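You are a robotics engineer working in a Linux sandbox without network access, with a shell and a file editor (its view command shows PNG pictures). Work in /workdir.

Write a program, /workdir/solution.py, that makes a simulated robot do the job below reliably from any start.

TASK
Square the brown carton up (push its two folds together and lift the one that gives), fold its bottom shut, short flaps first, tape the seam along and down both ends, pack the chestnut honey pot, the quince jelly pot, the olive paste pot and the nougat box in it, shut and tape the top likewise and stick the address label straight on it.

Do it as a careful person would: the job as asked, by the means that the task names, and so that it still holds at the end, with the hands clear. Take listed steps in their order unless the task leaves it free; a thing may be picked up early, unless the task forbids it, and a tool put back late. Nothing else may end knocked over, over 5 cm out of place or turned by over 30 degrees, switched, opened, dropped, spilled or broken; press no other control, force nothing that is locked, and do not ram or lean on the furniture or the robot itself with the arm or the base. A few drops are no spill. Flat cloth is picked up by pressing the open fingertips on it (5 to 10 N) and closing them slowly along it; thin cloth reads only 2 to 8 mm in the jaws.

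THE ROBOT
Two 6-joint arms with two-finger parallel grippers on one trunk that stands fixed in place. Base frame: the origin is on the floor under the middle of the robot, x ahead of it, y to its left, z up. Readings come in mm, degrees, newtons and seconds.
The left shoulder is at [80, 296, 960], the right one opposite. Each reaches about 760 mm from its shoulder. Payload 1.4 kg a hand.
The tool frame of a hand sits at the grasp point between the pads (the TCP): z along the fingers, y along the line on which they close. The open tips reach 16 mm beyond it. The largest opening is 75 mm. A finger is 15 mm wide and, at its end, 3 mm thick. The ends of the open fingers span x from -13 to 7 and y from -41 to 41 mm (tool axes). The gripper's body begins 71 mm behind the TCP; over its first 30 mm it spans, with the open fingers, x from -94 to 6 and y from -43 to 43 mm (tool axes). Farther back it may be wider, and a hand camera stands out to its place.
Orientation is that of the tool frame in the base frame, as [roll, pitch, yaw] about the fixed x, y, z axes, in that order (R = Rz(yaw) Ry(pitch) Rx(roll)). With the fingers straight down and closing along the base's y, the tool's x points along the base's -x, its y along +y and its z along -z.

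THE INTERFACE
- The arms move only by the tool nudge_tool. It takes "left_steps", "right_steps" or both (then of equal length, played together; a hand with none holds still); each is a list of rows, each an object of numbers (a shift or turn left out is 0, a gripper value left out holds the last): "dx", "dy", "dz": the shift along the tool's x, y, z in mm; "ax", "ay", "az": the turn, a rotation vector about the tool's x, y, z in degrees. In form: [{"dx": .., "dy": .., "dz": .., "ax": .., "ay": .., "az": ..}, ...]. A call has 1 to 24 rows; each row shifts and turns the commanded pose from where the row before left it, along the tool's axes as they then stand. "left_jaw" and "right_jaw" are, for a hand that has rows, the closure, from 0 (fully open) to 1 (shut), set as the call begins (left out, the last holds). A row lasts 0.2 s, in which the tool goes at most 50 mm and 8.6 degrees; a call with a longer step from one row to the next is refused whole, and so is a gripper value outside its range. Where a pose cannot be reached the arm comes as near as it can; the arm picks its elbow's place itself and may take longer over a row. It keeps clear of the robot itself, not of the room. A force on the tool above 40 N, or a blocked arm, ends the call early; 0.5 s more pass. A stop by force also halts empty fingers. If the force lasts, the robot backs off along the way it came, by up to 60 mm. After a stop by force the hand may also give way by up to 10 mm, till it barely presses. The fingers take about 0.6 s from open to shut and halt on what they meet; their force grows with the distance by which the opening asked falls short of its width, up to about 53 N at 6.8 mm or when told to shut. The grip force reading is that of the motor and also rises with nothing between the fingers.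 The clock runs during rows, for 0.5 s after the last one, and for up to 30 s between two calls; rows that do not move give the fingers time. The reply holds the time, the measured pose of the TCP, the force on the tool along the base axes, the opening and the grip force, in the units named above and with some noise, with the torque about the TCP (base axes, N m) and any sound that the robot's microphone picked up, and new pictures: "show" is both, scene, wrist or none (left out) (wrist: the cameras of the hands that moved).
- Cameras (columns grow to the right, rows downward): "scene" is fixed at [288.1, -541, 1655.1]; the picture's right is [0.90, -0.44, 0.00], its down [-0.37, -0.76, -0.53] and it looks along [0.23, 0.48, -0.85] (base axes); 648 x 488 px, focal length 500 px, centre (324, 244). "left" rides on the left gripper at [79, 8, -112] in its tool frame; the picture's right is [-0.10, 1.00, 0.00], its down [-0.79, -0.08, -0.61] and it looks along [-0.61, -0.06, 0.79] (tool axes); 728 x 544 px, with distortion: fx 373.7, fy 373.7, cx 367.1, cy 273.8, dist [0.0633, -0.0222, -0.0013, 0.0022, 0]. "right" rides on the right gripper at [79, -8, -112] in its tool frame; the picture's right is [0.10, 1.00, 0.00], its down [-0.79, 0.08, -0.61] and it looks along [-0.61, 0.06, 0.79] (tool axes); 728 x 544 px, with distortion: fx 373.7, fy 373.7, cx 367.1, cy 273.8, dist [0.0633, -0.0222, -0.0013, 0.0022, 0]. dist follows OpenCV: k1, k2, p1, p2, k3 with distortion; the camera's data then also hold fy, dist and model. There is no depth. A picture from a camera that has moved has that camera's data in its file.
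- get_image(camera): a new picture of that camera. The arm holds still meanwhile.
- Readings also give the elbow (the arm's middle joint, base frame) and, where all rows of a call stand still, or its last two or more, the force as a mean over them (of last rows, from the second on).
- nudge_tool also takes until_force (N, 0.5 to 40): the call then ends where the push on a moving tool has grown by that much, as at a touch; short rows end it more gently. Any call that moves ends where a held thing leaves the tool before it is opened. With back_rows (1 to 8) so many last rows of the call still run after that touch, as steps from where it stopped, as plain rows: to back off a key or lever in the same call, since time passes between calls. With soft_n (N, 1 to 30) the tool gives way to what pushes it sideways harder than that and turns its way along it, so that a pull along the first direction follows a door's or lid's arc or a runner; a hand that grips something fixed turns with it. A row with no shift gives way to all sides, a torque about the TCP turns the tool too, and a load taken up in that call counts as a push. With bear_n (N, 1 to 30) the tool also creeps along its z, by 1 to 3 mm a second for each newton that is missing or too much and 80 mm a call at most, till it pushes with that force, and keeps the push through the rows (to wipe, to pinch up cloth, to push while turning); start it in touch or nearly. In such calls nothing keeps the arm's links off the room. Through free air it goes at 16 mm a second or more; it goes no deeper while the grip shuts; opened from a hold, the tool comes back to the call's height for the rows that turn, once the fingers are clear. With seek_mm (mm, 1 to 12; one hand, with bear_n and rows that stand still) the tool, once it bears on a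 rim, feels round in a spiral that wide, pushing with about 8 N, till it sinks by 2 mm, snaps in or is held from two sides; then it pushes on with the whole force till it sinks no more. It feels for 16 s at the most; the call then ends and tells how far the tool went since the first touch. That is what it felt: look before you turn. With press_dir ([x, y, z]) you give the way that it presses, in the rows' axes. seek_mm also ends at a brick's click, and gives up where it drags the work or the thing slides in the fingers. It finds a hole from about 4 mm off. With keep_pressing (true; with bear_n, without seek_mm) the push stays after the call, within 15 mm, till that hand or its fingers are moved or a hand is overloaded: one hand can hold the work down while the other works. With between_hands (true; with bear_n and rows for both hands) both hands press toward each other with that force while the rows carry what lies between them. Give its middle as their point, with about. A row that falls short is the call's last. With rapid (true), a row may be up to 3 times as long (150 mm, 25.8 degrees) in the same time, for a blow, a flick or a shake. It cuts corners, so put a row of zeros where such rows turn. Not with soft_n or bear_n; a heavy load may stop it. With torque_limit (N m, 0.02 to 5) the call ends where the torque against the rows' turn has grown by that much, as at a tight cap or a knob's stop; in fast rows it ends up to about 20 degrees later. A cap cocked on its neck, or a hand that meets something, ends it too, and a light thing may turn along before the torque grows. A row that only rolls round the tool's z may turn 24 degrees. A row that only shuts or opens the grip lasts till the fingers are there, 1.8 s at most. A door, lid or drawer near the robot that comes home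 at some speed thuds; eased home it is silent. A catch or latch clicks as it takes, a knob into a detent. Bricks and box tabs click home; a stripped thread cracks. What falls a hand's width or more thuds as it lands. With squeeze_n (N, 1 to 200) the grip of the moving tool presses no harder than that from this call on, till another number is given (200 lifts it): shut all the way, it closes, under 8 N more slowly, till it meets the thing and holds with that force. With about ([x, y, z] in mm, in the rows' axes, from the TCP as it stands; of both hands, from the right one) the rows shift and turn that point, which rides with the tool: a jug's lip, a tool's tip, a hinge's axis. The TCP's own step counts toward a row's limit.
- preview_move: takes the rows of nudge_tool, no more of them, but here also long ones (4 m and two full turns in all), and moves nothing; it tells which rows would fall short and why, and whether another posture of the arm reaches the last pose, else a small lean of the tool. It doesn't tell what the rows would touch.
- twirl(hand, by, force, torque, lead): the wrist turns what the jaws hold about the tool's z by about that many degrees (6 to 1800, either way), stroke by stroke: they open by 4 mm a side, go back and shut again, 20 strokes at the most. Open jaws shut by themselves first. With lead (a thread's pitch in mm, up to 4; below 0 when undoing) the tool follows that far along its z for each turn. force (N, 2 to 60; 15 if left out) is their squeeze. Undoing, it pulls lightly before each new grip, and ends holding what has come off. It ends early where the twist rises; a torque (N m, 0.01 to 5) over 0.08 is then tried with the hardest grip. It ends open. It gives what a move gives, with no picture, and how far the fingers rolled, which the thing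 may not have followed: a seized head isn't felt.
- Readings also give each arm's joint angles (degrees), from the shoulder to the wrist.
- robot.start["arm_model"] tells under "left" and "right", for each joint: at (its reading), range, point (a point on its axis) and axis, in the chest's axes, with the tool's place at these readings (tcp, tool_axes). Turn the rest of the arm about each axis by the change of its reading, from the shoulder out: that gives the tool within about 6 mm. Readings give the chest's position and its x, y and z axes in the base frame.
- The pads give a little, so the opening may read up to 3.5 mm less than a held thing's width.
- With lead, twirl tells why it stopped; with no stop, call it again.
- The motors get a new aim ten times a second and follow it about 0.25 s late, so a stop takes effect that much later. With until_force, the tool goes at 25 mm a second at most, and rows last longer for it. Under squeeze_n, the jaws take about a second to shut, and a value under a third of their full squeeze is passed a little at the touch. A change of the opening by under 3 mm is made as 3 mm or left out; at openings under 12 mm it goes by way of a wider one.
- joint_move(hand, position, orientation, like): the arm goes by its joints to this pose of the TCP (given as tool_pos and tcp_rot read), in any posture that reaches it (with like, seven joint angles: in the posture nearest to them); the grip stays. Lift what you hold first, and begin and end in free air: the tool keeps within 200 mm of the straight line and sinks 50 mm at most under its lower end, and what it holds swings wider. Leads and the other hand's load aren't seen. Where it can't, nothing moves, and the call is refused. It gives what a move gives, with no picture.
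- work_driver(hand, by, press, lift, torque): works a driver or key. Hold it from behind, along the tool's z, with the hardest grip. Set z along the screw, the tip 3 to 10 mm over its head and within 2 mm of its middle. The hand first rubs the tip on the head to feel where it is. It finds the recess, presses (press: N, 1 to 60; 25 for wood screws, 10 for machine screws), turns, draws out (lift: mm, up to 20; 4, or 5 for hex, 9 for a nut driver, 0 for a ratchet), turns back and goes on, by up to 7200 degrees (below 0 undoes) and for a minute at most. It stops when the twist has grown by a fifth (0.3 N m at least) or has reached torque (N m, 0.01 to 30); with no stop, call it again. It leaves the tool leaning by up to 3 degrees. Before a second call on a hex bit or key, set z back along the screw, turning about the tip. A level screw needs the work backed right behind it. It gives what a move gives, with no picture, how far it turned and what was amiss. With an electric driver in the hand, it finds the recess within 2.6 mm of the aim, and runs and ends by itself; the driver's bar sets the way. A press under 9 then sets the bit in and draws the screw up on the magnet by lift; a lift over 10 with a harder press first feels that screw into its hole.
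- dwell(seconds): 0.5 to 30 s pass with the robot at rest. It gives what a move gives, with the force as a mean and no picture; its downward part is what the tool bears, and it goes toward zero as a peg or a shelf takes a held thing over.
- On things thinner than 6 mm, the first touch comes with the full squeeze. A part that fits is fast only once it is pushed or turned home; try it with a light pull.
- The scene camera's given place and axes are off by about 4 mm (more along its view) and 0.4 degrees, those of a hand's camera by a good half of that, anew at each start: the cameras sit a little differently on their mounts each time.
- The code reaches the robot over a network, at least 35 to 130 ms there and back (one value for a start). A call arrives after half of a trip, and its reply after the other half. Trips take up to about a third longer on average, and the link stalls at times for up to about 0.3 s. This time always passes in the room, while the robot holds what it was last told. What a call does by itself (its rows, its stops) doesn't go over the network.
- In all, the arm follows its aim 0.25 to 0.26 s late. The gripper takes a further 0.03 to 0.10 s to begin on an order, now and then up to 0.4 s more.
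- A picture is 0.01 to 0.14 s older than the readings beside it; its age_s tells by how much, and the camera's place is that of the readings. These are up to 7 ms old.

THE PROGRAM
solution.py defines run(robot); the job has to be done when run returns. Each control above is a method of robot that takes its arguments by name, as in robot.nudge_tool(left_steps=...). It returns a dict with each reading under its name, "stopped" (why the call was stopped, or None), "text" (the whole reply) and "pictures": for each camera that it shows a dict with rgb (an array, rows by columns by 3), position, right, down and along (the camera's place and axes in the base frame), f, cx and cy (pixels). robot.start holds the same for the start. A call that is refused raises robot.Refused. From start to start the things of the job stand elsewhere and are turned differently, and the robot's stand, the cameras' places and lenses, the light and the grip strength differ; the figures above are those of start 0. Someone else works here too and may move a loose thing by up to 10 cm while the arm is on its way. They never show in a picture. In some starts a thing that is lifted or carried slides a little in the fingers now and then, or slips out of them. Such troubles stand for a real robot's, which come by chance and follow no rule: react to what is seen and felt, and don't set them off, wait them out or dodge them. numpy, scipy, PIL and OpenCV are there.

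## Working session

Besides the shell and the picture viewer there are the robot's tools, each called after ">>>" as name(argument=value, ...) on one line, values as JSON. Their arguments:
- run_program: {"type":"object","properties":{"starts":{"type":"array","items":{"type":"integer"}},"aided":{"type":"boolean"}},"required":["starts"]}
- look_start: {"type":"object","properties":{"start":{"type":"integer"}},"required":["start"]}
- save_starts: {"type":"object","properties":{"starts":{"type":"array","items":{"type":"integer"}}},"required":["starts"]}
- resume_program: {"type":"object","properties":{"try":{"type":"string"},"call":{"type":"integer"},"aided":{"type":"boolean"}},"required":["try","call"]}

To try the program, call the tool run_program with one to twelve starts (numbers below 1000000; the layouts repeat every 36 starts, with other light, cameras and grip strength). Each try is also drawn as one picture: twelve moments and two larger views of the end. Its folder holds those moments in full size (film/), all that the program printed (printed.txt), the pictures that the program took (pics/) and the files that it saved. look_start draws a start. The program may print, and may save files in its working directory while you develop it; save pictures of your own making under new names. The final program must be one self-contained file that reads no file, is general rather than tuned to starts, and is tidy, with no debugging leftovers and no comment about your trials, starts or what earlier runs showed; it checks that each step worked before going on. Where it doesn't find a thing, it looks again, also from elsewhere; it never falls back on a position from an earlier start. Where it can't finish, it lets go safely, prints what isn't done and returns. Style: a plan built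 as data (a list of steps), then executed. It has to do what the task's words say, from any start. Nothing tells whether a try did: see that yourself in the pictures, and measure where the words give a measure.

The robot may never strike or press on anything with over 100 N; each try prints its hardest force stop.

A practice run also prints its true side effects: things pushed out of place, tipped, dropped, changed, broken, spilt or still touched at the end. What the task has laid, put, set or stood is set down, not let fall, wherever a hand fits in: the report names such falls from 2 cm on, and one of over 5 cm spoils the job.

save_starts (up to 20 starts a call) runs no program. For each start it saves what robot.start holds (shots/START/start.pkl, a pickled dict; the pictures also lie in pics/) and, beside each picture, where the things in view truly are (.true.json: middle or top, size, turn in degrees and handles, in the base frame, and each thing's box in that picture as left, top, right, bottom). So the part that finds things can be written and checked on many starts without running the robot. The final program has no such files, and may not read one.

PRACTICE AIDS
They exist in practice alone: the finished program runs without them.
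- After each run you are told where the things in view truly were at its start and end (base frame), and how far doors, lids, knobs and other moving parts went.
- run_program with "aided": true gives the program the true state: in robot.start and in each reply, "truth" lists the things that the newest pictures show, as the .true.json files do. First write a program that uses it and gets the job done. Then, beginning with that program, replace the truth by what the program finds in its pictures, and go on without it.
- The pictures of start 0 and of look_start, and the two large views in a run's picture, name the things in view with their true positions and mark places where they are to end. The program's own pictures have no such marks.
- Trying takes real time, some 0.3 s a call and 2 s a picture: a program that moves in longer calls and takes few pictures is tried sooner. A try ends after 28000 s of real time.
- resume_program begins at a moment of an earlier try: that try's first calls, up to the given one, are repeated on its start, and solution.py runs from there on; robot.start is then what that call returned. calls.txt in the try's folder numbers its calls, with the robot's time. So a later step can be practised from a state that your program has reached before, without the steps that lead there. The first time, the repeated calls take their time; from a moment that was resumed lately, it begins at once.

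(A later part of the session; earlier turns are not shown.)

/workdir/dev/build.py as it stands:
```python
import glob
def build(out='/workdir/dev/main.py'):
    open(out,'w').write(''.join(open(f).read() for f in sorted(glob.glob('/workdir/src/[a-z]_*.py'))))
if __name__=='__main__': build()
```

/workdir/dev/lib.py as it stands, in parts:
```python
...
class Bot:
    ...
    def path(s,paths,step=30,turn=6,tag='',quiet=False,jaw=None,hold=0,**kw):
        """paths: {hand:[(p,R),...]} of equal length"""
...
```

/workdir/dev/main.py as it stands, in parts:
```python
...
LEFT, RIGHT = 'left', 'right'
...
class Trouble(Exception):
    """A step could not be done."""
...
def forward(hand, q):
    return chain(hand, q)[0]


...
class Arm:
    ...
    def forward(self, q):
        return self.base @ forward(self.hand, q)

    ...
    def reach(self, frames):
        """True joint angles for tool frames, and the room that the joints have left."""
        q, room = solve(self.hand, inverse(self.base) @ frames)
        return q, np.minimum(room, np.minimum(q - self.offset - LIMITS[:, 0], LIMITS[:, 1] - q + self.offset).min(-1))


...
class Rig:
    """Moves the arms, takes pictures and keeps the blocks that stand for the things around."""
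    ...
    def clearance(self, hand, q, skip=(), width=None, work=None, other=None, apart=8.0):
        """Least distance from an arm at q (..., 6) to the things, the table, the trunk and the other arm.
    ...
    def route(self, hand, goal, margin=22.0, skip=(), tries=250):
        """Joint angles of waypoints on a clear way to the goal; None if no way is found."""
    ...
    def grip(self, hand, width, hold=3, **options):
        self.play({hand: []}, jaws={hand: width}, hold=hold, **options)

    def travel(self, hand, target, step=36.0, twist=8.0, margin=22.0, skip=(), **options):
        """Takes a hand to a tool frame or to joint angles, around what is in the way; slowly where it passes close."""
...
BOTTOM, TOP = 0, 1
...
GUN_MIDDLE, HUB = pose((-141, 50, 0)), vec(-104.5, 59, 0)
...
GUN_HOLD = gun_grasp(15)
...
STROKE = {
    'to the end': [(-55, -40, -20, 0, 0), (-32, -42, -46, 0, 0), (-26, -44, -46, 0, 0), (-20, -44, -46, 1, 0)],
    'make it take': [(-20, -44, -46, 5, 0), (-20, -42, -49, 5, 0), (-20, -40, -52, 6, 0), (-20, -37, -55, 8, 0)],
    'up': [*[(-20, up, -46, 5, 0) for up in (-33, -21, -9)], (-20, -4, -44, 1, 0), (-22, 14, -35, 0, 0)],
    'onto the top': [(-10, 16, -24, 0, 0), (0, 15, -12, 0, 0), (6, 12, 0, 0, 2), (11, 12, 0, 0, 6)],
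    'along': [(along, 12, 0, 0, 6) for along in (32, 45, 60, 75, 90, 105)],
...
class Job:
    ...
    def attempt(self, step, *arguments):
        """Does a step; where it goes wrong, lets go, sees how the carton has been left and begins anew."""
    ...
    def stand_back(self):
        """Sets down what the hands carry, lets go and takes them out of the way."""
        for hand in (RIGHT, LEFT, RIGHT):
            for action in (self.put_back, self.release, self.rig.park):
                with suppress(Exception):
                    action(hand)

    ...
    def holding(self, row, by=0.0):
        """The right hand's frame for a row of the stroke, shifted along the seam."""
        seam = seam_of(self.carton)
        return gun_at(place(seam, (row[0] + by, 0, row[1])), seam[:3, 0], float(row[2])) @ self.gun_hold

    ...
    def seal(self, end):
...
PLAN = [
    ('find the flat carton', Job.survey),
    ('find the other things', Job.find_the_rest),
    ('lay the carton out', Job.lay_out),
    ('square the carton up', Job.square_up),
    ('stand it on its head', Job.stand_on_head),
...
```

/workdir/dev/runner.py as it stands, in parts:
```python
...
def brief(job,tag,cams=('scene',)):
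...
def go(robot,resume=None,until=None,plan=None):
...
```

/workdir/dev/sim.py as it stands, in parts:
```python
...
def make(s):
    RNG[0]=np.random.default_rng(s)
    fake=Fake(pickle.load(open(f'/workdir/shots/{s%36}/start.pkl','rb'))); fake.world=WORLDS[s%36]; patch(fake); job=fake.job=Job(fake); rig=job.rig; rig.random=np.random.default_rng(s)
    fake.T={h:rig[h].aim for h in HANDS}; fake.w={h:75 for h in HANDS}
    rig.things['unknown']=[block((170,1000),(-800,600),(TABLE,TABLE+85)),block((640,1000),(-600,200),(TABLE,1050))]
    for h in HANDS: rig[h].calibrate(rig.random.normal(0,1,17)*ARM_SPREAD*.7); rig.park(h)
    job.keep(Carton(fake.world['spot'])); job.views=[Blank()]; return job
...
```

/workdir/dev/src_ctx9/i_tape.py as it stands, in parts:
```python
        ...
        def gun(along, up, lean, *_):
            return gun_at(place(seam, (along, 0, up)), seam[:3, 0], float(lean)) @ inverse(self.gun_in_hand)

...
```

View /workdir/v/m.png

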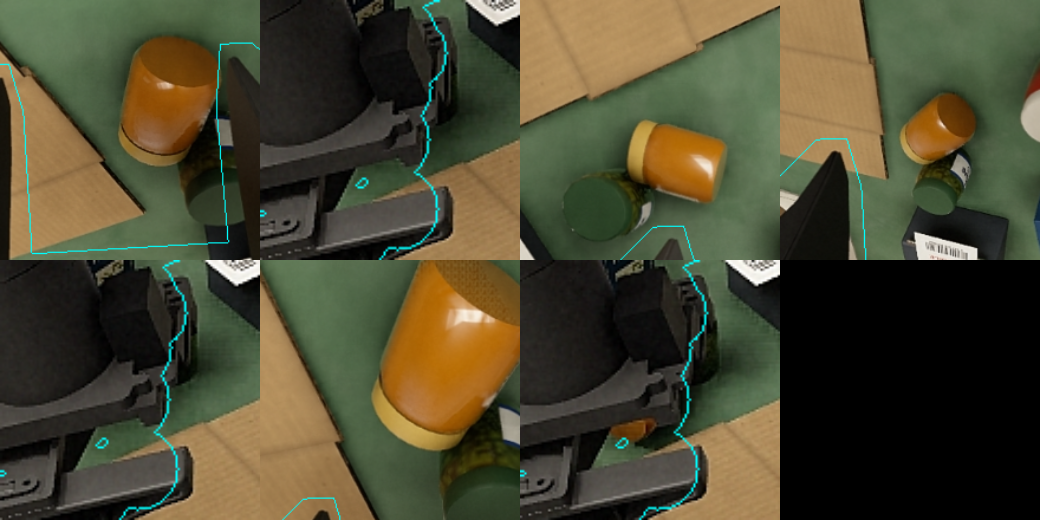

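```bash
cd /workdir && python - <<'E'
import glob,re
n=0;full=0
for f in sorted(glob.glob('runs/*/log.txt')):
    if int(f[5:8])<80: continue
    L=open(f).read().split('\n'); st=''; n+=1; full+=any('nougat box' in l and l.startswith('>>') for l in L)
    for i,l in enumerate(L):
        if l.startswith('>>'): st=l[3:30]
        if l.startswith('RETRY') and ('left the tool' in l or 'slid' in l): print(f[5:-8],st,'|',l[6:50],'thud'*any('thud' in x for x in L[i-2:i+3]))
print(n,full)
E
```

```text
081_start5 2 square the carton up 91s | stopped in row 6 (left hand): the held thing 
083_start3 3 square the carton up 144s | stopped in row 4 (right hand): the held thin 
083_start3 3 square the carton up 144s | stopped in row 8 (right hand): the held thin 
092_start107 13 pack the quince jelly po | stopped in row 6 (left hand): the held thing 
097_start131 9 tape its bottom 0s | stopped in row 15 (right hand): the held thi thud
100_start137 15 pack the nougat box 1335 | stopped in row 6 (left hand): the held thing 
100_start137 15 pack the nougat box 1335 | stopped in row 6 (left hand): the held thing 
100_start137 21 tape its top 1821s | stopped in row 20 (right hand): the held thi thud
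100_start213 2 lay the carton out 93s | stopped in row 6 (left hand): the held thing 
109_start227 21 tape its top 0s | stopped in row 10 (right hand): the held thi thud
115_start243 2 lay the carton out 93s | stopped in row 5 (left hand): the held thing thud
115_start246 9 tape its bottom 634s | stopped in row 13 (right hand): the held thi 
115_start250 2 lay the carton out 97s | stopped in row 6 (left hand): the held thing 
115_start252 2 lay the carton out 95s | stopped in row 7 (left hand): the held thing 
83 34
```

```bash
cd /workdir && cat > solution.py <<'E'
import os; os.environ['OPENBLAS_NUM_THREADS']='1'
import sys; sys.path.insert(0,'/workdir/dev')
from runner import *
_sg=Job.set_gun; N={}
def sg(job,as_taken):
    k=len(job.taped); N[k]=N.get(k,0)+1; rig=job.rig
    if N[k]>2-k: return _sg(job,as_taken)
    job.gun_hold=GUN_HOLD
    q=rig[RIGHT].reach(job.holding(STROKE['to the end'][0]))[0]
    if N[k]==2:
        way=[rig[RIGHT].q_goal]+rig.route(RIGHT,q); q=way[-2]+(q-way[-2])*rig.random.uniform(.4,.8)
    rig.travel(RIGHT,q,step=25,twist=6)
    rig.grip(RIGHT,26,hold=5); rig.grip(RIGHT,0,hold=4); print('DROP',rig[RIGHT].width); brief(job,'drop',('scene',RIGHT))
    raise Trouble('practice drop')
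_fg=Job.find_gun
def fg(job):
    try: _fg(job)
    finally:
        t=job.rig.robot.truth.get('tape gun') or next((v for n,v in job.rig.robot.truth.items() if 'gun' in n and 'centre' in v),{})
        print('   true',job.rig.robot.n,t.get('centre'),t.get('yaw'),t.get('tilt'),'mine',job.gun is not None and (job.gun@GUN_MIDDLE)[:3,3])
Job.find_gun=fg; Job.set_gun=sg
def run(robot): go(robot)
E
cp solution.py dev/stub_drop.py; python dev/build.py
```

```text
(no output)
```

>>> run_program(starts=[260,265,273,282], aided=true)

```text
start 260: the program ran to its end; ended at 1266 s after 656 calls; force stops 0; side effects: none; picture: runs/116_start260/film.png
truly, at the start (base frame, mm): brown carton middle [449.0, -51.0, 722.0], turned -77.0 degrees; chestnut honey pot middle [427.0, 157.0, 753.0], turned -100.0 degrees; brown carton inside top [406.0, -61.0, 803.0], turned -77.0 degrees; quince jelly pot middle [400.0, 242.0, 753.0], turned -33.0 degrees; olive paste pot middle [342.0, 353.0, 753.0], turned 53.0 degrees; nougat box middle [469.0, 353.0, 755.0], turned 147.0 degrees; address label middle [590.0, 212.0, 795.0], turned -89.0 degrees; brown carton left bottom flap middle [358.0, -41.0, 728.0], turned to 0.0 degrees (shut 90.0, open 0.0); brown carton front bottom flap middle [360.0, -71.0, 722.0], turned to 0.0 degrees (shut 90.0, open 0.0); brown carton left wall middle [443.0, -21.0, 728.0], turned to 2.0 degrees (shut 90.0, open 0.0); label feeder middle [616.0, 212.0, 757.0], turned -89.0 degrees; brown carton back bottom flap middle [396.0, -227.0, 731.0], turned to 0.0 degrees (shut 90.0, open 0.0); brown carton right bottom flap middle [407.0, -255.0, 725.0], turned to -0.0 degrees (shut 90.0, open 0.0); brown carton left top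 flap middle [528.0, -2.0, 728.0], turned to 0.0 degrees (shut 90.0, open 0.0); brown carton back wall middle [485.0, -206.0, 731.0], turned to 178.0 degrees (shut 90.0, open 0.0); brown carton front top flap middle [539.0, -30.0, 722.0], turned to 0.0 degrees (shut 90.0, open 0.0)
truly, at the end (base frame, mm): brown carton middle [471.0, -38.0, 851.0], turned 78.0 degrees; chestnut honey pot middle [427.0, 157.0, 753.0], turned -100.0 degrees; quince jelly pot middle [400.0, 242.0, 753.0], turned -33.0 degrees; olive paste pot middle [342.0, 353.0, 753.0], turned 53.0 degrees; nougat box middle [469.0, 353.0, 755.0], turned 147.0 degrees; address label middle [590.0, 212.0, 795.0], turned -89.0 degrees; brown carton left wall middle [367.0, -129.0, 851.0], turned to 89.8 degrees (shut 90.0, open 0.0); brown carton left bottom flap middle [376.0, -90.0, 900.0], turned to 87.3 degrees (shut 90.0, open 0.0); brown carton right bottom flap middle [406.0, 50.0, 900.0], turned to 87.4 degrees (shut 90.0, open 0.0); brown carton left top flap middle [367.0, -128.0, 764.0], turned to 1.2 degrees (shut 90.0, open 0.0); brown carton back bottom flap middle [343.0, -9.0, 927.0], turned to 52.1 degrees (shut 90.0, open 0.0); brown carton right top flap middle [415.0, 89.0, 764.0], turned to -0.1 degrees (shut 90.0, open 0.0); brown carton back wall middle [311.0, -2.0, 851.0], turned to 90.2 degrees (shut 90.0, open 0.0); red tape gun middle [615.0, -470.0, 769.0], turned 133.0 degrees
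truly, parts that move: brown carton left bottom flap turns from 90 (shut) to 0 (open) degrees: 0 at the start, -1 to 98.9 on the way, 87.3 at the end; brown carton front bottom flap turns from 90 (shut) to 0 (open) degrees: 0 at the start, -3.5 to 90.3 on the way, 52 at the end; brown carton left wall turns from 90 (shut) to 0 (open) degrees: 2 at the start, 2 to 131.9 on the way, 89.8 at the end; brown carton back bottom flap turns from 90 (shut) to 0 (open) degrees: 0 at the start, -60.2 to 90.3 on the way, 52.1 at the end; brown carton right bottom flap turns from 90 (shut) to 0 (open) degrees: -0 at the start, -17.4 to 98.6 on the way, 87.4 at the end; brown carton left top flap turns from 90 (shut) to 0 (open) degrees: 0 at the start, 0 to 1.2 on the way, 1.2 at the end; brown carton back wall turns from 90 (shut) to 0 (open) degrees: 178 at the start, 48.1 to 178 on the way, 90.2 at the end; brown carton front top flap turns from 90 (shut) to 0 (open) degrees: 0 at the start, -1.4 to 2.8 on the way, -0 at the end
9 tape its bottom: Trouble('practice drop') @attempt 1513s cpu92

start 265: the program ran to its end; ended at 891 s after 507 calls; force stops 1, the hardest at 40 N; side effects: none; picture: runs/116_start265/film.png
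truly, at the start (base frame, mm): brown carton middle [399.0, -224.0, 722.0], turned -101.0 degrees; chestnut honey pot middle [366.0, -6.0, 753.0], turned -16.0 degrees; brown carton inside top [356.0, -215.0, 803.0], turned -101.0 degrees; quince jelly pot middle [385.0, 82.0, 753.0], turned 166.0 degrees; olive paste pot middle [391.0, 177.0, 753.0], turned -12.0 degrees; nougat box middle [553.0, 198.0, 755.0], turned -94.0 degrees; address label middle [573.0, 63.0, 795.0], turned -117.0 degrees; brown carton left bottom flap middle [319.0, -178.0, 728.0], turned to 0.0 degrees (shut 90.0, open 0.0); brown carton left wall middle [405.0, -194.0, 728.0], turned to 2.0 degrees (shut 90.0, open 0.0); brown carton front bottom flap middle [310.0, -206.0, 722.0], turned to 0.0 degrees (shut 90.0, open 0.0); brown carton left top flap middle [491.0, -211.0, 728.0], turned to 0.0 degrees (shut 90.0, open 0.0); brown carton front top flap middle [489.0, -242.0, 722.0], turned to 0.0 degrees (shut 90.0, open 0.0); brown carton back bottom flap middle [279.0, -363.0, 731.0], turned to 0.0 degrees (shut 90.0, open 0.0); brown carton back wall middle [369.0, -381.0, 731.0], turned to 178.0 degrees (shut 90.0, open 0.0); brown carton right bottom flap middle [277.0, -393.0, 725.0], turned to -0.0 degrees (shut 90.0, open 0.0); brown carton right wall middle [363.0, -411.0, 725.0], turned to 2.0 degrees (shut 90.0, open 0.0)
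truly, at the end (base frame, mm): chestnut honey pot middle [420.0, 314.0, 753.0], turned 25.0 degrees; quince jelly pot middle [328.0, 255.0, 753.0], turned -55.0 degrees; olive paste pot middle [391.0, 177.0, 753.0], turned -12.0 degrees; nougat box middle [553.0, 198.0, 755.0], turned -94.0 degrees; address label middle [573.0, 63.0, 795.0], turned -117.0 degrees; brown carton back bottom flap middle [367.0, -156.0, 927.0], turned to 51.5 degrees (shut 90.0, open 0.0); brown carton back wall middle [341.0, -174.0, 851.0], turned to 90.1 degrees (shut 90.0, open 0.0); brown carton left bottom flap middle [448.0, -189.0, 900.0], turned to 87.2 degrees (shut 90.0, open 0.0); brown carton left wall middle [470.0, -223.0, 851.0], turned to 89.9 degrees (shut 90.0, open 0.0); brown carton back top flap middle [341.0, -173.0, 760.0], turned to 1.5 degrees (shut 90.0, open 0.0); brown carton front bottom flap middle [451.0, -102.0, 927.0], turned to 51.6 degrees (shut 90.0, open 0.0); brown carton left top flap middle [470.0, -223.0, 764.0], turned to 0.3 degrees (shut 90.0, open 0.0); red tape gun middle [539.0, -457.0, 749.0], turned -180.0 degrees
truly, parts that move: brown carton left bottom flap turns from 90 (shut) to 0 (open) degrees: 0 at the start, -0.8 to 98 on the way, 87.2 at the end; brown carton left wall turns from 90 (shut) to 0 (open) degrees: 2 at the start, 2 to 132.6 on the way, 89.9 at the end; brown carton front bottom flap turns from 90 (shut) to 0 (open) degrees: 0 at the start, -1.2 to 90.3 on the way, 51.6 at the end; brown carton left top flap turns from 90 (shut) to 0 (open) degrees: 0 at the start, -1.1 to 5 on the way, 0.3 at the end; brown carton front top flap turns from 90 (shut) to 0 (open) degrees: 0 at the start, -1.5 to 3.7 on the way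, -0.7 at the end; brown carton back bottom flap turns from 90 (shut) to 0 (open) degrees: 0 at the start, -57.6 to 90.3 on the way, 51.5 at the end; brown carton back wall turns from 90 (shut) to 0 (open) degrees: 178 at the start, 47.4 to 178 on the way, 90.1 at the end; brown carton right bottom flap turns from 90 (shut) to 0 (open) degrees: -0 at the start, -13.9 to 98.6 on the way, 87.2 at the end
9 tape its bottom: Trouble('the right fingers are held up') @attempt 1105s cpu62

start 273: the program ran to its end; ended at 986 s after 538 calls; force stops 0; side effects: none; picture: runs/116_start273/film.png
truly, at the start (base frame, mm): brown carton middle [474.0, -200.0, 722.0], turned -90.0 degrees; chestnut honey pot middle [474.0, 5.0, 753.0], turned -105.0 degrees; brown carton inside top [430.0, -200.0, 803.0], turned -90.0 degrees; quince jelly pot middle [408.0, 116.0, 753.0], turned -88.0 degrees; olive paste pot middle [479.0, 195.0, 753.0], turned 62.0 degrees; nougat box middle [374.0, 189.0, 755.0], turned 20.0 degrees; address label middle [610.0, 40.0, 795.0], turned -90.0 degrees; brown carton left bottom flap middle [387.0, -170.0, 728.0], turned to 0.0 degrees (shut 90.0, open 0.0); brown carton front bottom flap middle [383.0, -200.0, 722.0], turned to 0.0 degrees (shut 90.0, open 0.0); brown carton left wall middle [475.0, -170.0, 728.0], turned to 2.0 degrees (shut 90.0, open 0.0); brown carton back bottom flap middle [382.0, -360.0, 731.0], turned to 0.0 degrees (shut 90.0, open 0.0); brown carton left top flap middle [562.0, -171.0, 728.0], turned to 0.0 degrees (shut 90.0, open 0.0); brown carton front top flap middle [566.0, -201.0, 722.0], turned to 0.0 degrees (shut 90.0, open 0.0); brown carton back wall middle [473.0, -360.0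, 731.0], turned to 178.0 degrees (shut 90.0, open 0.0); small sauce bottle middle [490.0, 729.0, 800.0], turned -90.0 degrees; brown carton back top flap middle [565.0, -361.0, 731.0], turned to 0.0 degrees (shut 90.0, open 0.0)
truly, at the end (base frame, mm): brown carton middle [474.0, -95.0, 851.0], turned 121.0 degrees; chestnut honey pot middle [424.0, 309.0, 753.0], turned -158.0 degrees; brown carton inside top [404.0, -137.0, 896.0], turned 121.0 degrees; quince jelly pot middle [525.0, 313.0, 753.0], turned 94.0 degrees; olive paste pot middle [479.0, 195.0, 753.0], turned 62.0 degrees; nougat box middle [374.0, 189.0, 755.0], turned 20.0 degrees; address label middle [611.0, 40.0, 795.0], turned -90.0 degrees; brown carton back bottom flap middle [361.0, -163.0, 927.0], turned to 51.5 degrees (shut 90.0, open 0.0); brown carton back wall middle [334.0, -179.0, 851.0], turned to 90.1 degrees (shut 90.0, open 0.0); brown carton left bottom flap middle [440.0, -198.0, 900.0], turned to 87.2 degrees (shut 90.0, open 0.0); brown carton left wall middle [461.0, -233.0, 851.0], turned to 89.9 degrees (shut 90.0, open 0.0); brown carton back top flap middle [334.0, -179.0, 760.0], turned to 1.1 degrees (shut 90.0, open 0.0); red tape gun middle [454.0, -580.0, 807.0], turned 157.0 degrees; brown carton front bottom flap middle [447.0, -111.0, 927.0], turned to 51.6 degrees (shut 90.0, open 0.0); brown carton right bottom flap middle [367.0, -76.0, 900.0], turned to 87.2 degrees (shut 90.0, open 0.0); brown carton left top flap middle [461.0, -233.0, 764.0], turned to -0.6 degrees (shut 90.0, open 0.0)
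truly, parts that move: brown carton left bottom flap turns from 90 (shut) to 0 (open) degrees: 0 at the start, -0.7 to 97 on the way, 87.2 at the end; brown carton front bottom flap turns from 90 (shut) to 0 (open) degrees: 0 at the start, -0.9 to 90.3 on the way, 51.6 at the end; brown carton left wall turns from 90 (shut) to 0 (open) degrees: 2 at the start, 2 to 130.5 on the way, 89.9 at the end; brown carton back bottom flap turns from 90 (shut) to 0 (open) degrees: 0 at the start, -55.6 to 90.3 on the way, 51.5 at the end; brown carton left top flap turns from 90 (shut) to 0 (open) degrees: 0 at the start, -0.7 to 0 on the way, -0.6 at the end; brown carton front top flap turns from 90 (shut) to 0 (open) degrees: 0 at the start, -0.5 to 2.7 on the way, 0.7 at the end; brown carton back wall turns from 90 (shut) to 0 (open) degrees: 178 at the start, 49.5 to 178 on the way, 90.1 at the end; brown carton back top flap turns from 90 (shut) to 0 (open) degrees: 0 at the start, -1.6 to 2.7 on the way, 1.1 at the end
9 tape its bottom: Trouble('the tape gun is not to be seen') @attempt 1241s cpu90

start 282: the program ran to its end; ended at 905 s after 505 calls; force stops 0; side effects: none; picture: runs/116_start282/film.png
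truly, at the start (base frame, mm): brown carton middle [485.0, -49.0, 722.0], turned -76.0 degrees; chestnut honey pot middle [413.0, 235.0, 753.0], turned -85.0 degrees; brown carton inside top [442.0, -59.0, 803.0], turned -76.0 degrees; quince jelly pot middle [517.0, 216.0, 753.0], turned -144.0 degrees; olive paste pot middle [507.0, 300.0, 753.0], turned 178.0 degrees; nougat box middle [525.0, 130.0, 755.0], turned -158.0 degrees; address label middle [719.0, 159.0, 795.0], turned -113.0 degrees; brown carton left bottom flap middle [393.0, -40.0, 728.0], turned to 0.0 degrees (shut 90.0, open 0.0); brown carton front bottom flap middle [396.0, -71.0, 722.0], turned to 0.0 degrees (shut 90.0, open 0.0); brown carton left wall middle [478.0, -19.0, 728.0], turned to 2.0 degrees (shut 90.0, open 0.0); brown carton back bottom flap middle [434.0, -226.0, 731.0], turned to 0.0 degrees (shut 90.0, open 0.0); brown carton left top flap middle [563.0, 1.0, 728.0], turned to 0.0 degrees (shut 90.0, open 0.0); brown carton back wall middle [523.0, -204.0, 731.0], turned to 178.0 degrees (shut 90.0, open 0.0); brown carton front top flap middle [574.0, -27.0, 722.0], turned to 0.0 degrees (shut 90.0, open 0.0); brown carton back top flap middle [612.0, -182.0, 731.0], turned to 0.0 degrees (shut 90.0, open 0.0)
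truly, at the end (base frame, mm): brown carton middle [516.0, -82.0, 851.0], turned 120.0 degrees; chestnut honey pot middle [413.0, 235.0, 753.0], turned -85.0 degrees; quince jelly pot middle [517.0, 216.0, 753.0], turned -144.0 degrees; olive paste pot middle [507.0, 300.0, 753.0], turned 178.0 degrees; nougat box middle [423.0, 458.0, 755.0], turned -161.0 degrees; address label middle [719.0, 159.0, 795.0], turned -113.0 degrees; brown carton back bottom flap middle [402.0, -149.0, 928.0], turned to 50.0 degrees (shut 90.0, open 0.0); brown carton back wall middle [375.0, -164.0, 851.0], turned to 90.1 degrees (shut 90.0, open 0.0); brown carton left bottom flap middle [482.0, -185.0, 900.0], turned to 87.1 degrees (shut 90.0, open 0.0); brown carton left wall middle [502.0, -220.0, 851.0], turned to 89.9 degrees (shut 90.0, open 0.0); brown carton back top flap middle [373.0, -166.0, 760.0], turned to -3.3 degrees (shut 90.0, open 0.0); red tape gun middle [511.0, -436.0, 747.0], turned 62.0 degrees; brown carton right bottom flap middle [410.0, -62.0, 900.0], turned to 87.1 degrees (shut 90.0, open 0.0); brown carton front bottom flap middle [489.0, -98.0, 928.0], turned to 50.2 degrees (shut 90.0, open 0.0); brown carton left top flap middle [502.0, -219.0, 764.0], turned to 0.5 degrees (shut 90.0, open 0.0); brown carton right wall middle [389.0, -27.0, 851.0], turned to 89.9 degrees (shut 90.0, open 0.0)
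truly, parts that move: brown carton left bottom flap turns from 90 (shut) to 0 (open) degrees: 0 at the start, -1.2 to 100.7 on the way, 87.1 at the end; brown carton front bottom flap turns from 90 (shut) to 0 (open) degrees: 0 at the start, -4.3 to 90.3 on the way, 50.2 at the end; brown carton left wall turns from 90 (shut) to 0 (open) degrees: 2 at the start, 2 to 132.4 on the way, 89.9 at the end; brown carton back bottom flap turns from 90 (shut) to 0 (open) degrees: 0 at the start, -40.7 to 90.3 on the way, 50 at the end; brown carton left top flap turns from 90 (shut) to 0 (open) degrees: 0 at the start, -7.2 to 6.4 on the way, 0.5 at the end; brown carton back wall turns from 90 (shut) to 0 (open) degrees: 178 at the start, 47.6 to 178 on the way, 90.1 at the end; brown carton front top flap turns from 90 (shut) to 0 (open) degrees: 0 at the start, -1.3 to 11.4 on the way, -1.3 at the end; brown carton back top flap turns from 90 (shut) to 0 (open) degrees: 0 at the start, -7.6 to 2.5 on the way, -3.3 at the end
9 tape its bottom: Trouble('the right fingers are held up') @attempt 1152s cpu60
```

```bash
cd /workdir && cp dev/solution_110.py solution.py; for s in 260 265; do echo "=== $s"; sed -n '/^>> 9/,$p' runs/116_start$s/log.txt | grep -v "tilt \|WHY\|best room\|^  *#\|   gun \|down [123]\|found" | sed 's/\[drop\].*!red/[drop] red/; s/\[fail\].*//' | cut -c1-130; done
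```

```text
=== 260
>> 9 tape its bottom 698s
   true 305 [451.0, -459.0, 749.0] 7.0 0 mine [ 450.5 -456.6  749. ]
turn [-34.   39.4   0.    0.   -0.   40. ] 64.0
   grasp [ 0.   1.6  0.2  0.2 -0.1 -0.3] 21.8
   true 319 [413.0, -424.0, 749.0] 46.0 0 mine [ 411.1 -421.2  749. ]
   grasp [-0.7 -0.9 -0.7 -0.4  0.4  0.2] 21.8
   in hand [-2.8 -0.7  0.7  0.   0.  -0. ] 0.64
left [40.7 24.6  0. ] [360.3 -53.2 961.2] [ 29.4 -49.2 -81.9] [ 29.4 -49.2 -81.9]
DROP 0.0
   [drop] #339 bB90 fB90 lB90 rB90 C[482,-93,851] y122 t90 bT-0 fT2 rT0
RETRY practice drop
right [30.1 17.3  3.5] [ 394.9 -145.1  860.6] [ 52.1  55.3 -65. ] [ 15.6  74.3 -65. ]
left [35.4 17.4  1.8] [400.3 106.9 861.4] [ -3.1 -70.9 -70.5] [ 34.2 -62.1 -70.5]
   clasp 0 9
   clasp 1 1
   clasp 1 3
   clasp 1 9
   clasp 2 9
   clasp 3 9
   clasp 4 9
   clasp 5 9
   clasp 6 9
   clasp 7 9
   clasp 8 10
   clasp 9 9
   clasp -2 2
   clasp -1 8
  clear per pt [107  23 123 123]
  gaps [14.4 10.1 10.1 10.1] z [  8.8 -77.9 -62.1] [  8.8 -77.9 -62.1] [(10, 'free', 0, 'pt', 1, 'ball', 14), (10, 'free', 1, 'pt'
right [23.  21.4  3.8] [ 474.3 -241.5  861.1] [ 12.2  71.5 -68.9] [  7.6  72.1 -68.9]
left [18.1 17.5  2.5] [358.3 -14.5 860.9] [ 39.8 -62.5 -67.2] [ 43.8 -59.8 -67.2]
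   clasp 0 0
   clasp 1 -4
   clasp 1 4
   clasp 1 10
   clasp 2 9
   clasp 3 9
   clasp 4 9
   clasp 5 9
   clasp 6 9
   clasp 7 9
   clasp 8 9
   clasp 9 9
   clasp -2 0
   clasp -1 1
   true 395 [635.0, -418.0, 769.0] 172.0 90 mine [ 679.9 -438.4  768.7]
turn [-282.4  -16.2  -19.7  -34.4   94.   -78. ] 79.0
   draw [ 1.9  1.6 13.9] [-45.1   3.2  -3.9]
   draw [ 4.4 -2.2 -2.3] [-119.9  -16.1  -31.1]
   true 406 [708.0, -455.0, 769.0] 161.0 90 mine [ 718.5 -454.2  765.2]
turn [-321.    -0.4  -16.2  -37.5   91.7  -76.2] 79.0
   draw [ 4.5 -1.1 10. ] [-39.7  -2.3  -4.7]
   draw [4.7 0.2 8.2] [-92.6  -6.1  -4. ]
   true 417 [603.0, -453.0, 769.0] 153.0 90 mine [ 601.6 -450.4  767.5]
turn [-204.2   -4.3  -18.5  -27.6   93.8  -73.1] 79.0
   draw [ 2.9  3.3 17.9] [-19.6   1.    3.8]
   draw [ 5.4 -2.  -0.4] [-111.1  -14.2  -17.3]
   true 428 [628.0, -456.0, 769.0] 159.0 90 mine [ 625.9 -452.1  768.1]
turn [-228.4   -2.5  -19.1  -33.4   93.7  -77.4] 79.0
   draw [-0.3  2.8 16.5] [-30.    4.4  -0.2]
   draw [ 3.7 -1.8 -0.9] [-113.9   -8.6  -19.5]
   true 439 [645.0, -466.0, 769.0] 166.0 90 mine [ 634.3 -460.5  769.9]
turn [-236.9    5.9  -20.9  -37.5   94.6  -83.6] 79.0
   draw [ 1.   2.9 14.5] [-38.    4.1  -6.3]
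   draw [ 4.9 -0.8 -0.8] [-106.9    3.7  -22.6]
   true 451 [667.0, -468.0, 769.0] 170.0 90 mine [ 663.3 -465.8  769.1]
turn [-265.8   11.2  -20.1  -42.4   92.6  -85.5] 79.0
   draw [ 2.2  1.7 12.1] [-39.3   4.1  -4. ]
   draw [ 4.9 -0.5 -1. ] [-124.4   -1.4  -27.1]
   true 466 [692.0, -474.0, 769.0] 171.0 90 mine [ 686.9 -470.9  769.9]
turn [-289.4   16.3  -20.9  -44.    91.9  -86.4] 79.0
   draw [ 1.3 -0.8 13.2] [-48.3   2.4  -8.5]
   draw [ 4.  -1.8 -0.9] [-119.3    2.6  -30.3]
   true 481 [716.0, -478.0, 769.0] 172.0 90 mine [ 715.9 -475.5  768.1]
turn [-318.5   20.9  -19.1  -44.2   92.6  -86.7] 79.0
   draw [ 3.4  1.1 11.9] [-39.3   2.5   1. ]
   draw [ 2.2 -0.7 -1.3] [-128.1    5.1  -29.8]
RETRY the gun does not come to lie where the hand gets at it
   true 506 [733.0, -481.0, 769.0] 173.0 90 mine [ 728.4 -479.7  767.8]
turn [-331.    25.1  -18.8  -46.5   91.6  -87.6] 79.0
   draw [ 1.6 -0.7  0.8] [-77.8   7.8 -40.4]
   draw [ 4.2 -2.2 -0.7] [-124.8    8.3  -53.3]
   true 521 [785.0, -483.0, 769.0] 175.0 90 mine [ 802.4 -480.   769. ]
turn [-405.    25.4  -20.   -46.3   91.5  -90.7] 79.0
   draw [ 4.1  0.6 11. ] [-40.3   3.1   2.2]
   draw [ 1.   1.3 11.8] [-91.1   5.6   2.3]
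   true 532 [778.0, -503.0, 769.0] 149.0 90 mine [ 768.2 -498.7  770.3]
turn [-370.7   44.1  -21.3  -23.1   95.9  -70.6] 79.0
   draw [ 3.1  2.3 10.2] [-41.3   7.4  -3. ]
   draw [ 4.3 -1.5 -1.8] [-126.4    5.3  -52. ]
   true 545 [683.0, -521.0, 747.0] 93.0 176 mine [ 682.9 -519.3  745.9]
turn [-285.4   64.6    3.1  -75.6 -162.5   -5.8] 79.0
   draw [ 7.1 -0.1  8.8] [-36.8   5.6   2.7]
   draw [ 5.2 -1.4  8.8] [-87.   16.6   3.6]
   true 556 [617.0, -503.0, 749.0] 127.0 180 mine [ 615.8 -500.9  747.7]
turn [-218.4   46.3    1.3   23.6  178.1    1.3] 79.0
RETRY the right fingers are held up
   true 577 [584.0, -476.0, 747.0] 125.0 176 mine [ 583.3 -474.1  746.5]
turn [-185.8   19.4    2.5   28.1  177.5    3.4] 79.0
right [19.5 16.5 86.1] -108.0 143.0 [-1.6 -8.7 -0. ] 129.0 64.0
   grasp [ 2.2 -4.8 -4.6 -1.5 -1.1 -1.3] 22.1
   down 6 7.971253063568156 [ 1.3  0.8 -3.2]
   down -2 2.2643263806576215 [-5.7 -0.1  2. ]
   true 595 [428.0, -451.0, 769.0] 146.0 90 mine [ 426.1 -450.5  768.2]
turn [-28.7  -4.1 -19.2 -22.1  95.6 -67.7] 79.0
right [26.8 14.8 50.6] -27.0 154.0 [ 39.2 -61.8  -0. ] 91.0 122.0
   grasp [ 0.2 -1.1 -0.7 -0.3  0.3 -0. ] 33.8
   down 6 7.4077833971972495 [-6.4 -0.7 -1.9]
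   down -2 -1.0801646462954295 [-6.  -0.8 -0.9]
   true 615 [507.0, -392.0, 749.0] 158.0 0 mine [ 503.4 -392.6  749. ]
turn [-105.9  -62.     0.    -0.     0.  -121.2] 79.0
   grasp [-0.1  1.3 -0.5  0.1  0.1  0.1] 21.8
   true 627 [324.0, -495.0, 749.0] 158.0 0 mine [ 319.1 -496.3  749. ]
   grasp [-0.3  1.9 -0.8  0.4 -0.  -0.2] 21.8
   in hand [-0.2  1.8 -0.2  0.  -0.   0. ] 0.86
left [40.8 24.6  0. ] [356.8 -56.1 961.2] [ 30.  -48.9 -81.9] [ 30.  -48.9 -81.9]
DROP 0.0
   [drop] #648 bB90 fB90 lB90 rB90 C[481,-96,851] y121 t90 bT0 fT0 rT-0
RETRY practice drop
9 tape its bottom: Trouble('practice drop') @attempt
   
=== 265
>> 9 tape its bottom 765s
   true 359 [454.0, -594.0, 749.0] 20.0 0 mine [ 451.8 -595.6  749. ]
turn [-12.8  15.2   0.    0.    0.   15. ] 116.0
   grasp [ 1.3  1.8 -0.7  0.2 -0.3 -0.6] 22.0
   true 374 [441.0, -580.0, 749.0] 34.0 0 mine [ 438.1 -581.8  749. ]
   grasp [-2.3 -0.8 -1.2 -0.1  0.4 -0.3] 21.8
   in hand [-2.8 -0.1 -0.6  0.   0.   0. ] 0.65
left [34.9 24.6  0.1] [367.  -49.3 961.2] [ 29.1 -49.3 -82. ] [ 29.1 -49.3 -82. ]
DROP 0.0
   [drop] #394 bB90 fB90 lB90 rB90 C[482,-82,851] y122 t90 lw90 bT0 fT2 rT1
RETRY practice drop
right [14.7 22.1  4.3] [ 424.1 -164.5  861.3] [ 27.1  66.2 -69.9] [  0.4  71.5 -69.9]
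left [24.7 18.5  0.4] [387.2  88.9 861. ] [ -5.4 -73.6 -67.5] [ 22.4 -70.3 -67.5]
   clasp 0 5
   clasp 1 3
   clasp 1 5
   clasp 1 10
   clasp 2 10
   clasp 3 10
   clasp 4 9
   clasp 5 10
   clasp 6 10
   clasp 7 9
   clasp 8 9
   clasp 9 9
   clasp -2 2
   clasp -1 7
   true 431 [561.0, -463.0, 747.0] 163.0 176 mine [ 557.9 -467.1  744.7]
turn [-118.8 -113.2    4.3  -25.5  174.6    5.5] 116.0
right [41.2 19.3 80.1] -107.0 169.0 [25.8 -6.6 -0. ] 168.0 69.0
  STOP#437 stopped in row 3 (right hand): the force on the tool passed its limit at 40 N (the readings are from after the
RETRY stopped in row 3 (right hand): the force on the tool passed its limit at 40 N (the readings are from after the stop); the co
  clear per pt [ 51  16  98 100]
  gaps [17.4  7.2  7.6  7.6] z [ -0.4 -67.7 -73.6] [ -0.4 -67.7 -73.6] [(7, 'other', [1, 2, 11]), (8, 'free', 1, 'pt', 1, 'ball', 
right [32.4 21.8  5.6] [ 473.  -241.8  862.4] [ 16.3  60.8 -77.7] [ 12.2  61.8 -77.7]
left [34.2 17.1  1.8] [362.5 -13.  861. ] [  3.  -73.6 -67.7] [  7.9 -73.2 -67.7]
   clasp 0 6
   clasp 1 2
   clasp 1 4
   clasp 1 10
   clasp 2 10
   clasp 3 10
   clasp 4 10
   clasp 5 10
   clasp 6 10
   clasp 7 9
   clasp 8 9
   clasp 9 10
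   clasp -2 1
   clasp -1 4
   true 472 [619.0, -482.0, 747.0] 162.0 176 mine [ 616.2 -487.4  745.9]
turn [-177.2  -92.9    3.1  -23.5  173.4    2.2] 116.0
right [ 14.3   5.6 219.7] -97.0 119.0 [-105.3  -33.7    0. ] 271.0 8.0
RETRY the right fingers are held up
   true 494 [567.0, -461.0, 749.0] 167.0 180 mine [ 564.9 -464.2  746.7]
turn [-125.8 -116.1    2.3  -31.6  175.2   -0.6] 116.0
right [42.8 16.7 80.1] -107.0 169.0 [ 53.6 -20.9  -0. ] 164.0 97.0
RETRY the right fingers are held up
9 tape its bottom: Trouble('the right fingers are held up') @attempt
   
```

```bash
cd /workdir && cat > dev/gl.sh <<'E'
#!/bin/bash
for r in "$@"; do echo "=== $r"; sed -n '/^>> 9/,$p' /workdir/runs/$r/log.txt | grep "true\|RETRY\|STOP\|draw\|^right \[[^]]*\] -\?[0-9]\|grasp\|BUG\|^>> \(10\|21\|24\)\|^push\|@attempt" | sed 's/\.0\b//g; s/  */ /g' | cut -c1-110; done
E
chmod +x dev/gl.sh; dev/gl.sh 116_start273 116_start282; grep -A6 "STOP#437" runs/116_start265/log.txt | cut -c1-150 | head -3; sed -n '/^ *43[3-8]\b/p' runs/116_start265/calls.txt | cut -c1-200; cat /tmp/m.py
```

```text
=== 116_start273
 true 327 [519, -566, 749] 10 0 mine [ 518.6 -565.6 749. ]
 grasp [ 0.6 0.7 0.4 0.3 -0.3 -0.4] 21.8
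 true 341 [501, -544, 749] 34 0 mine [ 501.9 -541.7 749. ]
 grasp [-0.4 -0.1 -0.7 -0.3 0.5 0.2] 21.8
 STOP#351 stopped in row 1 (right hand): the held thing left the tool; the commanded pose is now the measured 
RETRY stopped in row 1 (right hand): the held thing left the tool; the commanded pose is now the measured one
 true 370 [493, -563, 749] 31 0 mine [ 493.1 -559.7 749. ]
 grasp [-0.4 -0.7 0.9 -0. 0.2 0. ] 21.8
RETRY practice drop
 true 448 [636, -440, 769] 133 90 mine [ 636.4 -441.4 766.8]
 draw [ 4. -0.3 14.3] [-16.5 -13.5 5.7]
 draw [ 5.2 -1.5 -1.2] [-116.1 -17.2 -16.5]
 true 459 [566, -464, 747] 111 176 mine [ 567.6 -463.3 744.9]
right [37.6 16.3 91.9] -107 159 [ -6.6 -56. -0. ] 163 62
 grasp [-3.8 -2.9 -3.5 -1.1 0.5 -0.8] 22.1
 true 485 [503, -588, 769] -174 90 mine [ 486.3 -624.7 775.1]
RETRY the tape gun is not to be seen
 true 498 [503, -588, 769] -174 90 mine [ 508.2 -588.8 766.4]
 draw [ 0.3 -0.8 19.5] [-22.7 1.1 2.6]
 draw [ 2.9 -4. -1.1] [-107.7 27.9 -14.3]
 true 512 [518, -593, 769] 173 90 mine [ 521.3 -594.7 767. ]
 draw [ 3.5 1.5 21.7] [-6.7 3.1 3.1]
 draw [ 3.6 -1.3 -1.4] [-96.9 44.2 -15.1]
 true 532 [454, -580, 807] 157 90 mine [ 437.1 -563. 767. ]
RETRY the tape gun is not to be seen
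9 tape its bottom: Trouble('the tape gun is not to be seen') @attempt
=== 116_start282
 true 318 [616, -433, 749] 16 0 mine [ 616.6 -435.7 749. ]
 grasp [-1.2 0.7 -2.1 0.4 0.4 0.1] 21.8
 true 332 [581, -403, 749] 54 0 mine [ 581.6 -407. 749. ]
 grasp [-1.6 0. -2. -0.3 0.3 0. ] 21.8
RETRY practice drop
 true 387 [649, -463, 769] 116 90 mine [ 647.2 -466.6 768.5]
 draw [ 3.4 0.8 15. ] [-18.2 12.9 3. ]
 draw [ 4.1 -1.8 -1.1] [-112. 30.3 -24.3]
 true 400 [547, -447, 747] 68 174 mine [ 549. -450.6 746.2]
right [ 33. 14.6 101.8] -102 285 [ 51. -29.5 -0. ] 129 293
RETRY the right fingers are held up
 true 462 [510, -437, 747] 60 175 mine [ 513. -442.1 745.9]
right [31.5 20.2 96.6] -107 283 [23. 12.7 0. ] 121 274
 STOP#467 stopped in row 2 (right hand): the held thing left the tool; the commanded pose is now the measured 
RETRY the right fingers are held up
 true 491 [508, -437, 747] 59 176 mine [ 509.2 -440.2 744.6]
right [34.7 15.1 88. ] -108 300 [6.7 7.2 0. ] 101 222
RETRY the right fingers are held up
9 tape its bottom: Trouble('the right fingers are held up') @attempt
  STOP#437 stopped in row 3 (right hand): the force on the tool passed its limit at 40 N (the readings are from after the
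RETRY stopped in row 3 (right hand): the force on the tool passed its limit at 40 N (the readings are from after the stop); the commanded pose is now 
   found (0.94, 90)
433 763.9 s nudge_tool
434 765.1 s nudge_tool
435 766.3 s nudge_tool
436 767.5 s nudge_tool
437 768.7 s nudge_tool
438 769.5 s joint_move
import sys,cv2,numpy as np,glob
# m.py out run:pic[:x0,y0,x1,y1] ...
ims=[]
for a in sys.argv[1:]:
    r,p,*c=a.split(':'); im=cv2.imread(glob.glob(f'/workdir/runs/{r}/pics/{p}*.png')[0] if '/' not in p else f'/workdir/runs/{r}/{p}')
    if c: x0,y0,x1,y1=map(int,c[0].split(',')); im=im[y0:y1,x0:x1]
    ims.append(cv2.resize(im,(560,420),interpolation=cv2.INTER_CUBIC))
n=2 if len(ims) in(2,4) else min(3,len(ims)); ims+=[ims[0]*0]*(-len(ims)%n)
cv2.imwrite('/workdir/v/m.png',np.vstack([np.hstack(ims[i:i+n]) for i in range(0,len(ims),n)]))
```

```bash
cd /workdir && grep -B22 "true 485" runs/116_start273/log.txt | grep tilt | tr -d '\n' | sed 's/   tilt 0/\n0/g; s/   tilt/ |/g'; echo; cat > /tmp/t7.py <<'E'
import sys; sys.path.insert(0,'/workdir/dev')
from sim import *
out=io.StringIO()
for s in (8,13):
  with contextlib.redirect_stdout(out):
    job=make(s)
    for name,f,*a in PLAN[1:9]: job.attempt(f,*a)
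    sg=Job.set_gun
    def bad(j,a): sg(j,a); j.rig[RIGHT].width=j.rig.robot.w[RIGHT]=0; raise Trouble('x')
    Job.set_gun=bad
    try: job.seal(BOTTOM)
    except Trouble: pass
    Job.set_gun=sg
  P=Rig.play
  def play(r,rows,*a,**k):
    for h,l in rows.items():
        if len(l): print(h,r.clearance(h,np.array(l)).astype(int)[:22],r[h].forward(np.array(l))[:22,2,3].astype(int)-900)
    P(r,rows,*a,**k)
  Rig.play=play; job.stand_back(); Rig.play=P
E
OPENBLAS_NUM_THREADS=1 python /tmp/t7.py; ls runs/116_start273/pics/*.png | sed 's/.*\///; s/.png//' | tail -42 | tr '\n' ' '
```

```text
 | 90 0.53 0.46 | -180 0.56 0.35
0 0.52 0.12 | -90 0.54 0.4 | 90 0.56 0.36 | -180 0.46 0.32
0 0.52 0.12 | -90 0.54 0.4 | 90 0.56 0.36 | -180 0.46 0.32
0 0.43 0.12 | -90 0.52 0.56 | 90 0.5 0.29 | -180 0.43 0.24
0 0.43 0.12 | -90 0.52 0.56 | 90 0.5 0.29 | -180 0.43 0.24
0 0.52 0.11 | -90 0.55 0.33 | 90 0.52 0.18 | -180 0.49 0.23
right [119 120 121] [134 138 142]
right [122 122 123 123 123 123 123 109  90  74  60] [138 133 127 122 117 112 109 107 106 107 111]
left [-8 -5 -2] [33 45 58]
left [  4  14  25  43  71 101 126 126 126 127 122 112 103  94  85  77  68  60] [ 59  61  63  69  74  79  83  88  92  95  99 102 105 107 109 111 113 114]
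right [60] [111]
right [123 123 124] [134 138 142]
right [124 126 127 127 128 128 128 128 109  91  75  60] [141 138 134 129 125 120 117 114 112 111 112 115]
left [-8 -5 -2] [33 45 58]
left [  3  13  21  21  34  60  90 119 122 122 113 104  96  88  81  74  67  60] [ 59  61  62  63  66  71  75  79  82  86  90  93  96  99 102 105 108 110]
right [60] [115]
399_right 402_scene 404_right 406_right 414_right 426_scene 427_right 433_scene 435_left 437_right 458_scene 460_right 479_scene 481_right 482_scene 484_right 486_right 495_scene 497_right 513_scene 515_right 517_right 519_right 521_right 523_right 527_scene 529_left 531_right 534_scene 536_right 546_scene 548_right 550_right 560_scene 562_right 564_right 566_right 568_right 570_right 574_scene 575_left 576_right 
```

```bash
cd /workdir && python /tmp/m.py 116_start273:513 116_start273:515 116_start273:517 116_start273:519 116_start273:523 116_start273:562; python - <<'E'
import cv2
im=cv2.imread('/workdir/v/m.png'); cv2.imwrite('/workdir/v/m.png',cv2.resize(im,None,fx=.7,fy=.7,interpolation=cv2.INTER_AREA))
E
grep -A3 "RETRY practice" runs/116_start2{60,65,73,82}/log.txt | grep "#" | cut -c1-230
```

```text
runs/116_start260/log.txt-   #349 v3 fit [ 401.1  -20.  -179.4] o90 B[52 88 52 87] T[-1 -1  0  0]
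runs/116_start260/log.txt-   [fail] #656 bB52 fB52 lB87 rB87 C[471,-38,851] y78 t90 lw90 !red tape gun[615,-470,769] y133 t90 lT1 rT-0
runs/116_start265/log.txt-   #404 v3 fit [ 406.9  -36.6 -169.9] o90 B[52 88 52 87] T[1 0 0 1]
runs/116_start273/log.txt-   #400 v3 fit [ 403.8  -41.8 -179. ] o89 B[52 87 52 88] T[ 0  0 -1  0]
runs/116_start282/log.txt-   #362 v3 fit [ 417.8  -43.4 -175.4] o88 B[54 87 52 88] T[ 0 -1  2  0]
```

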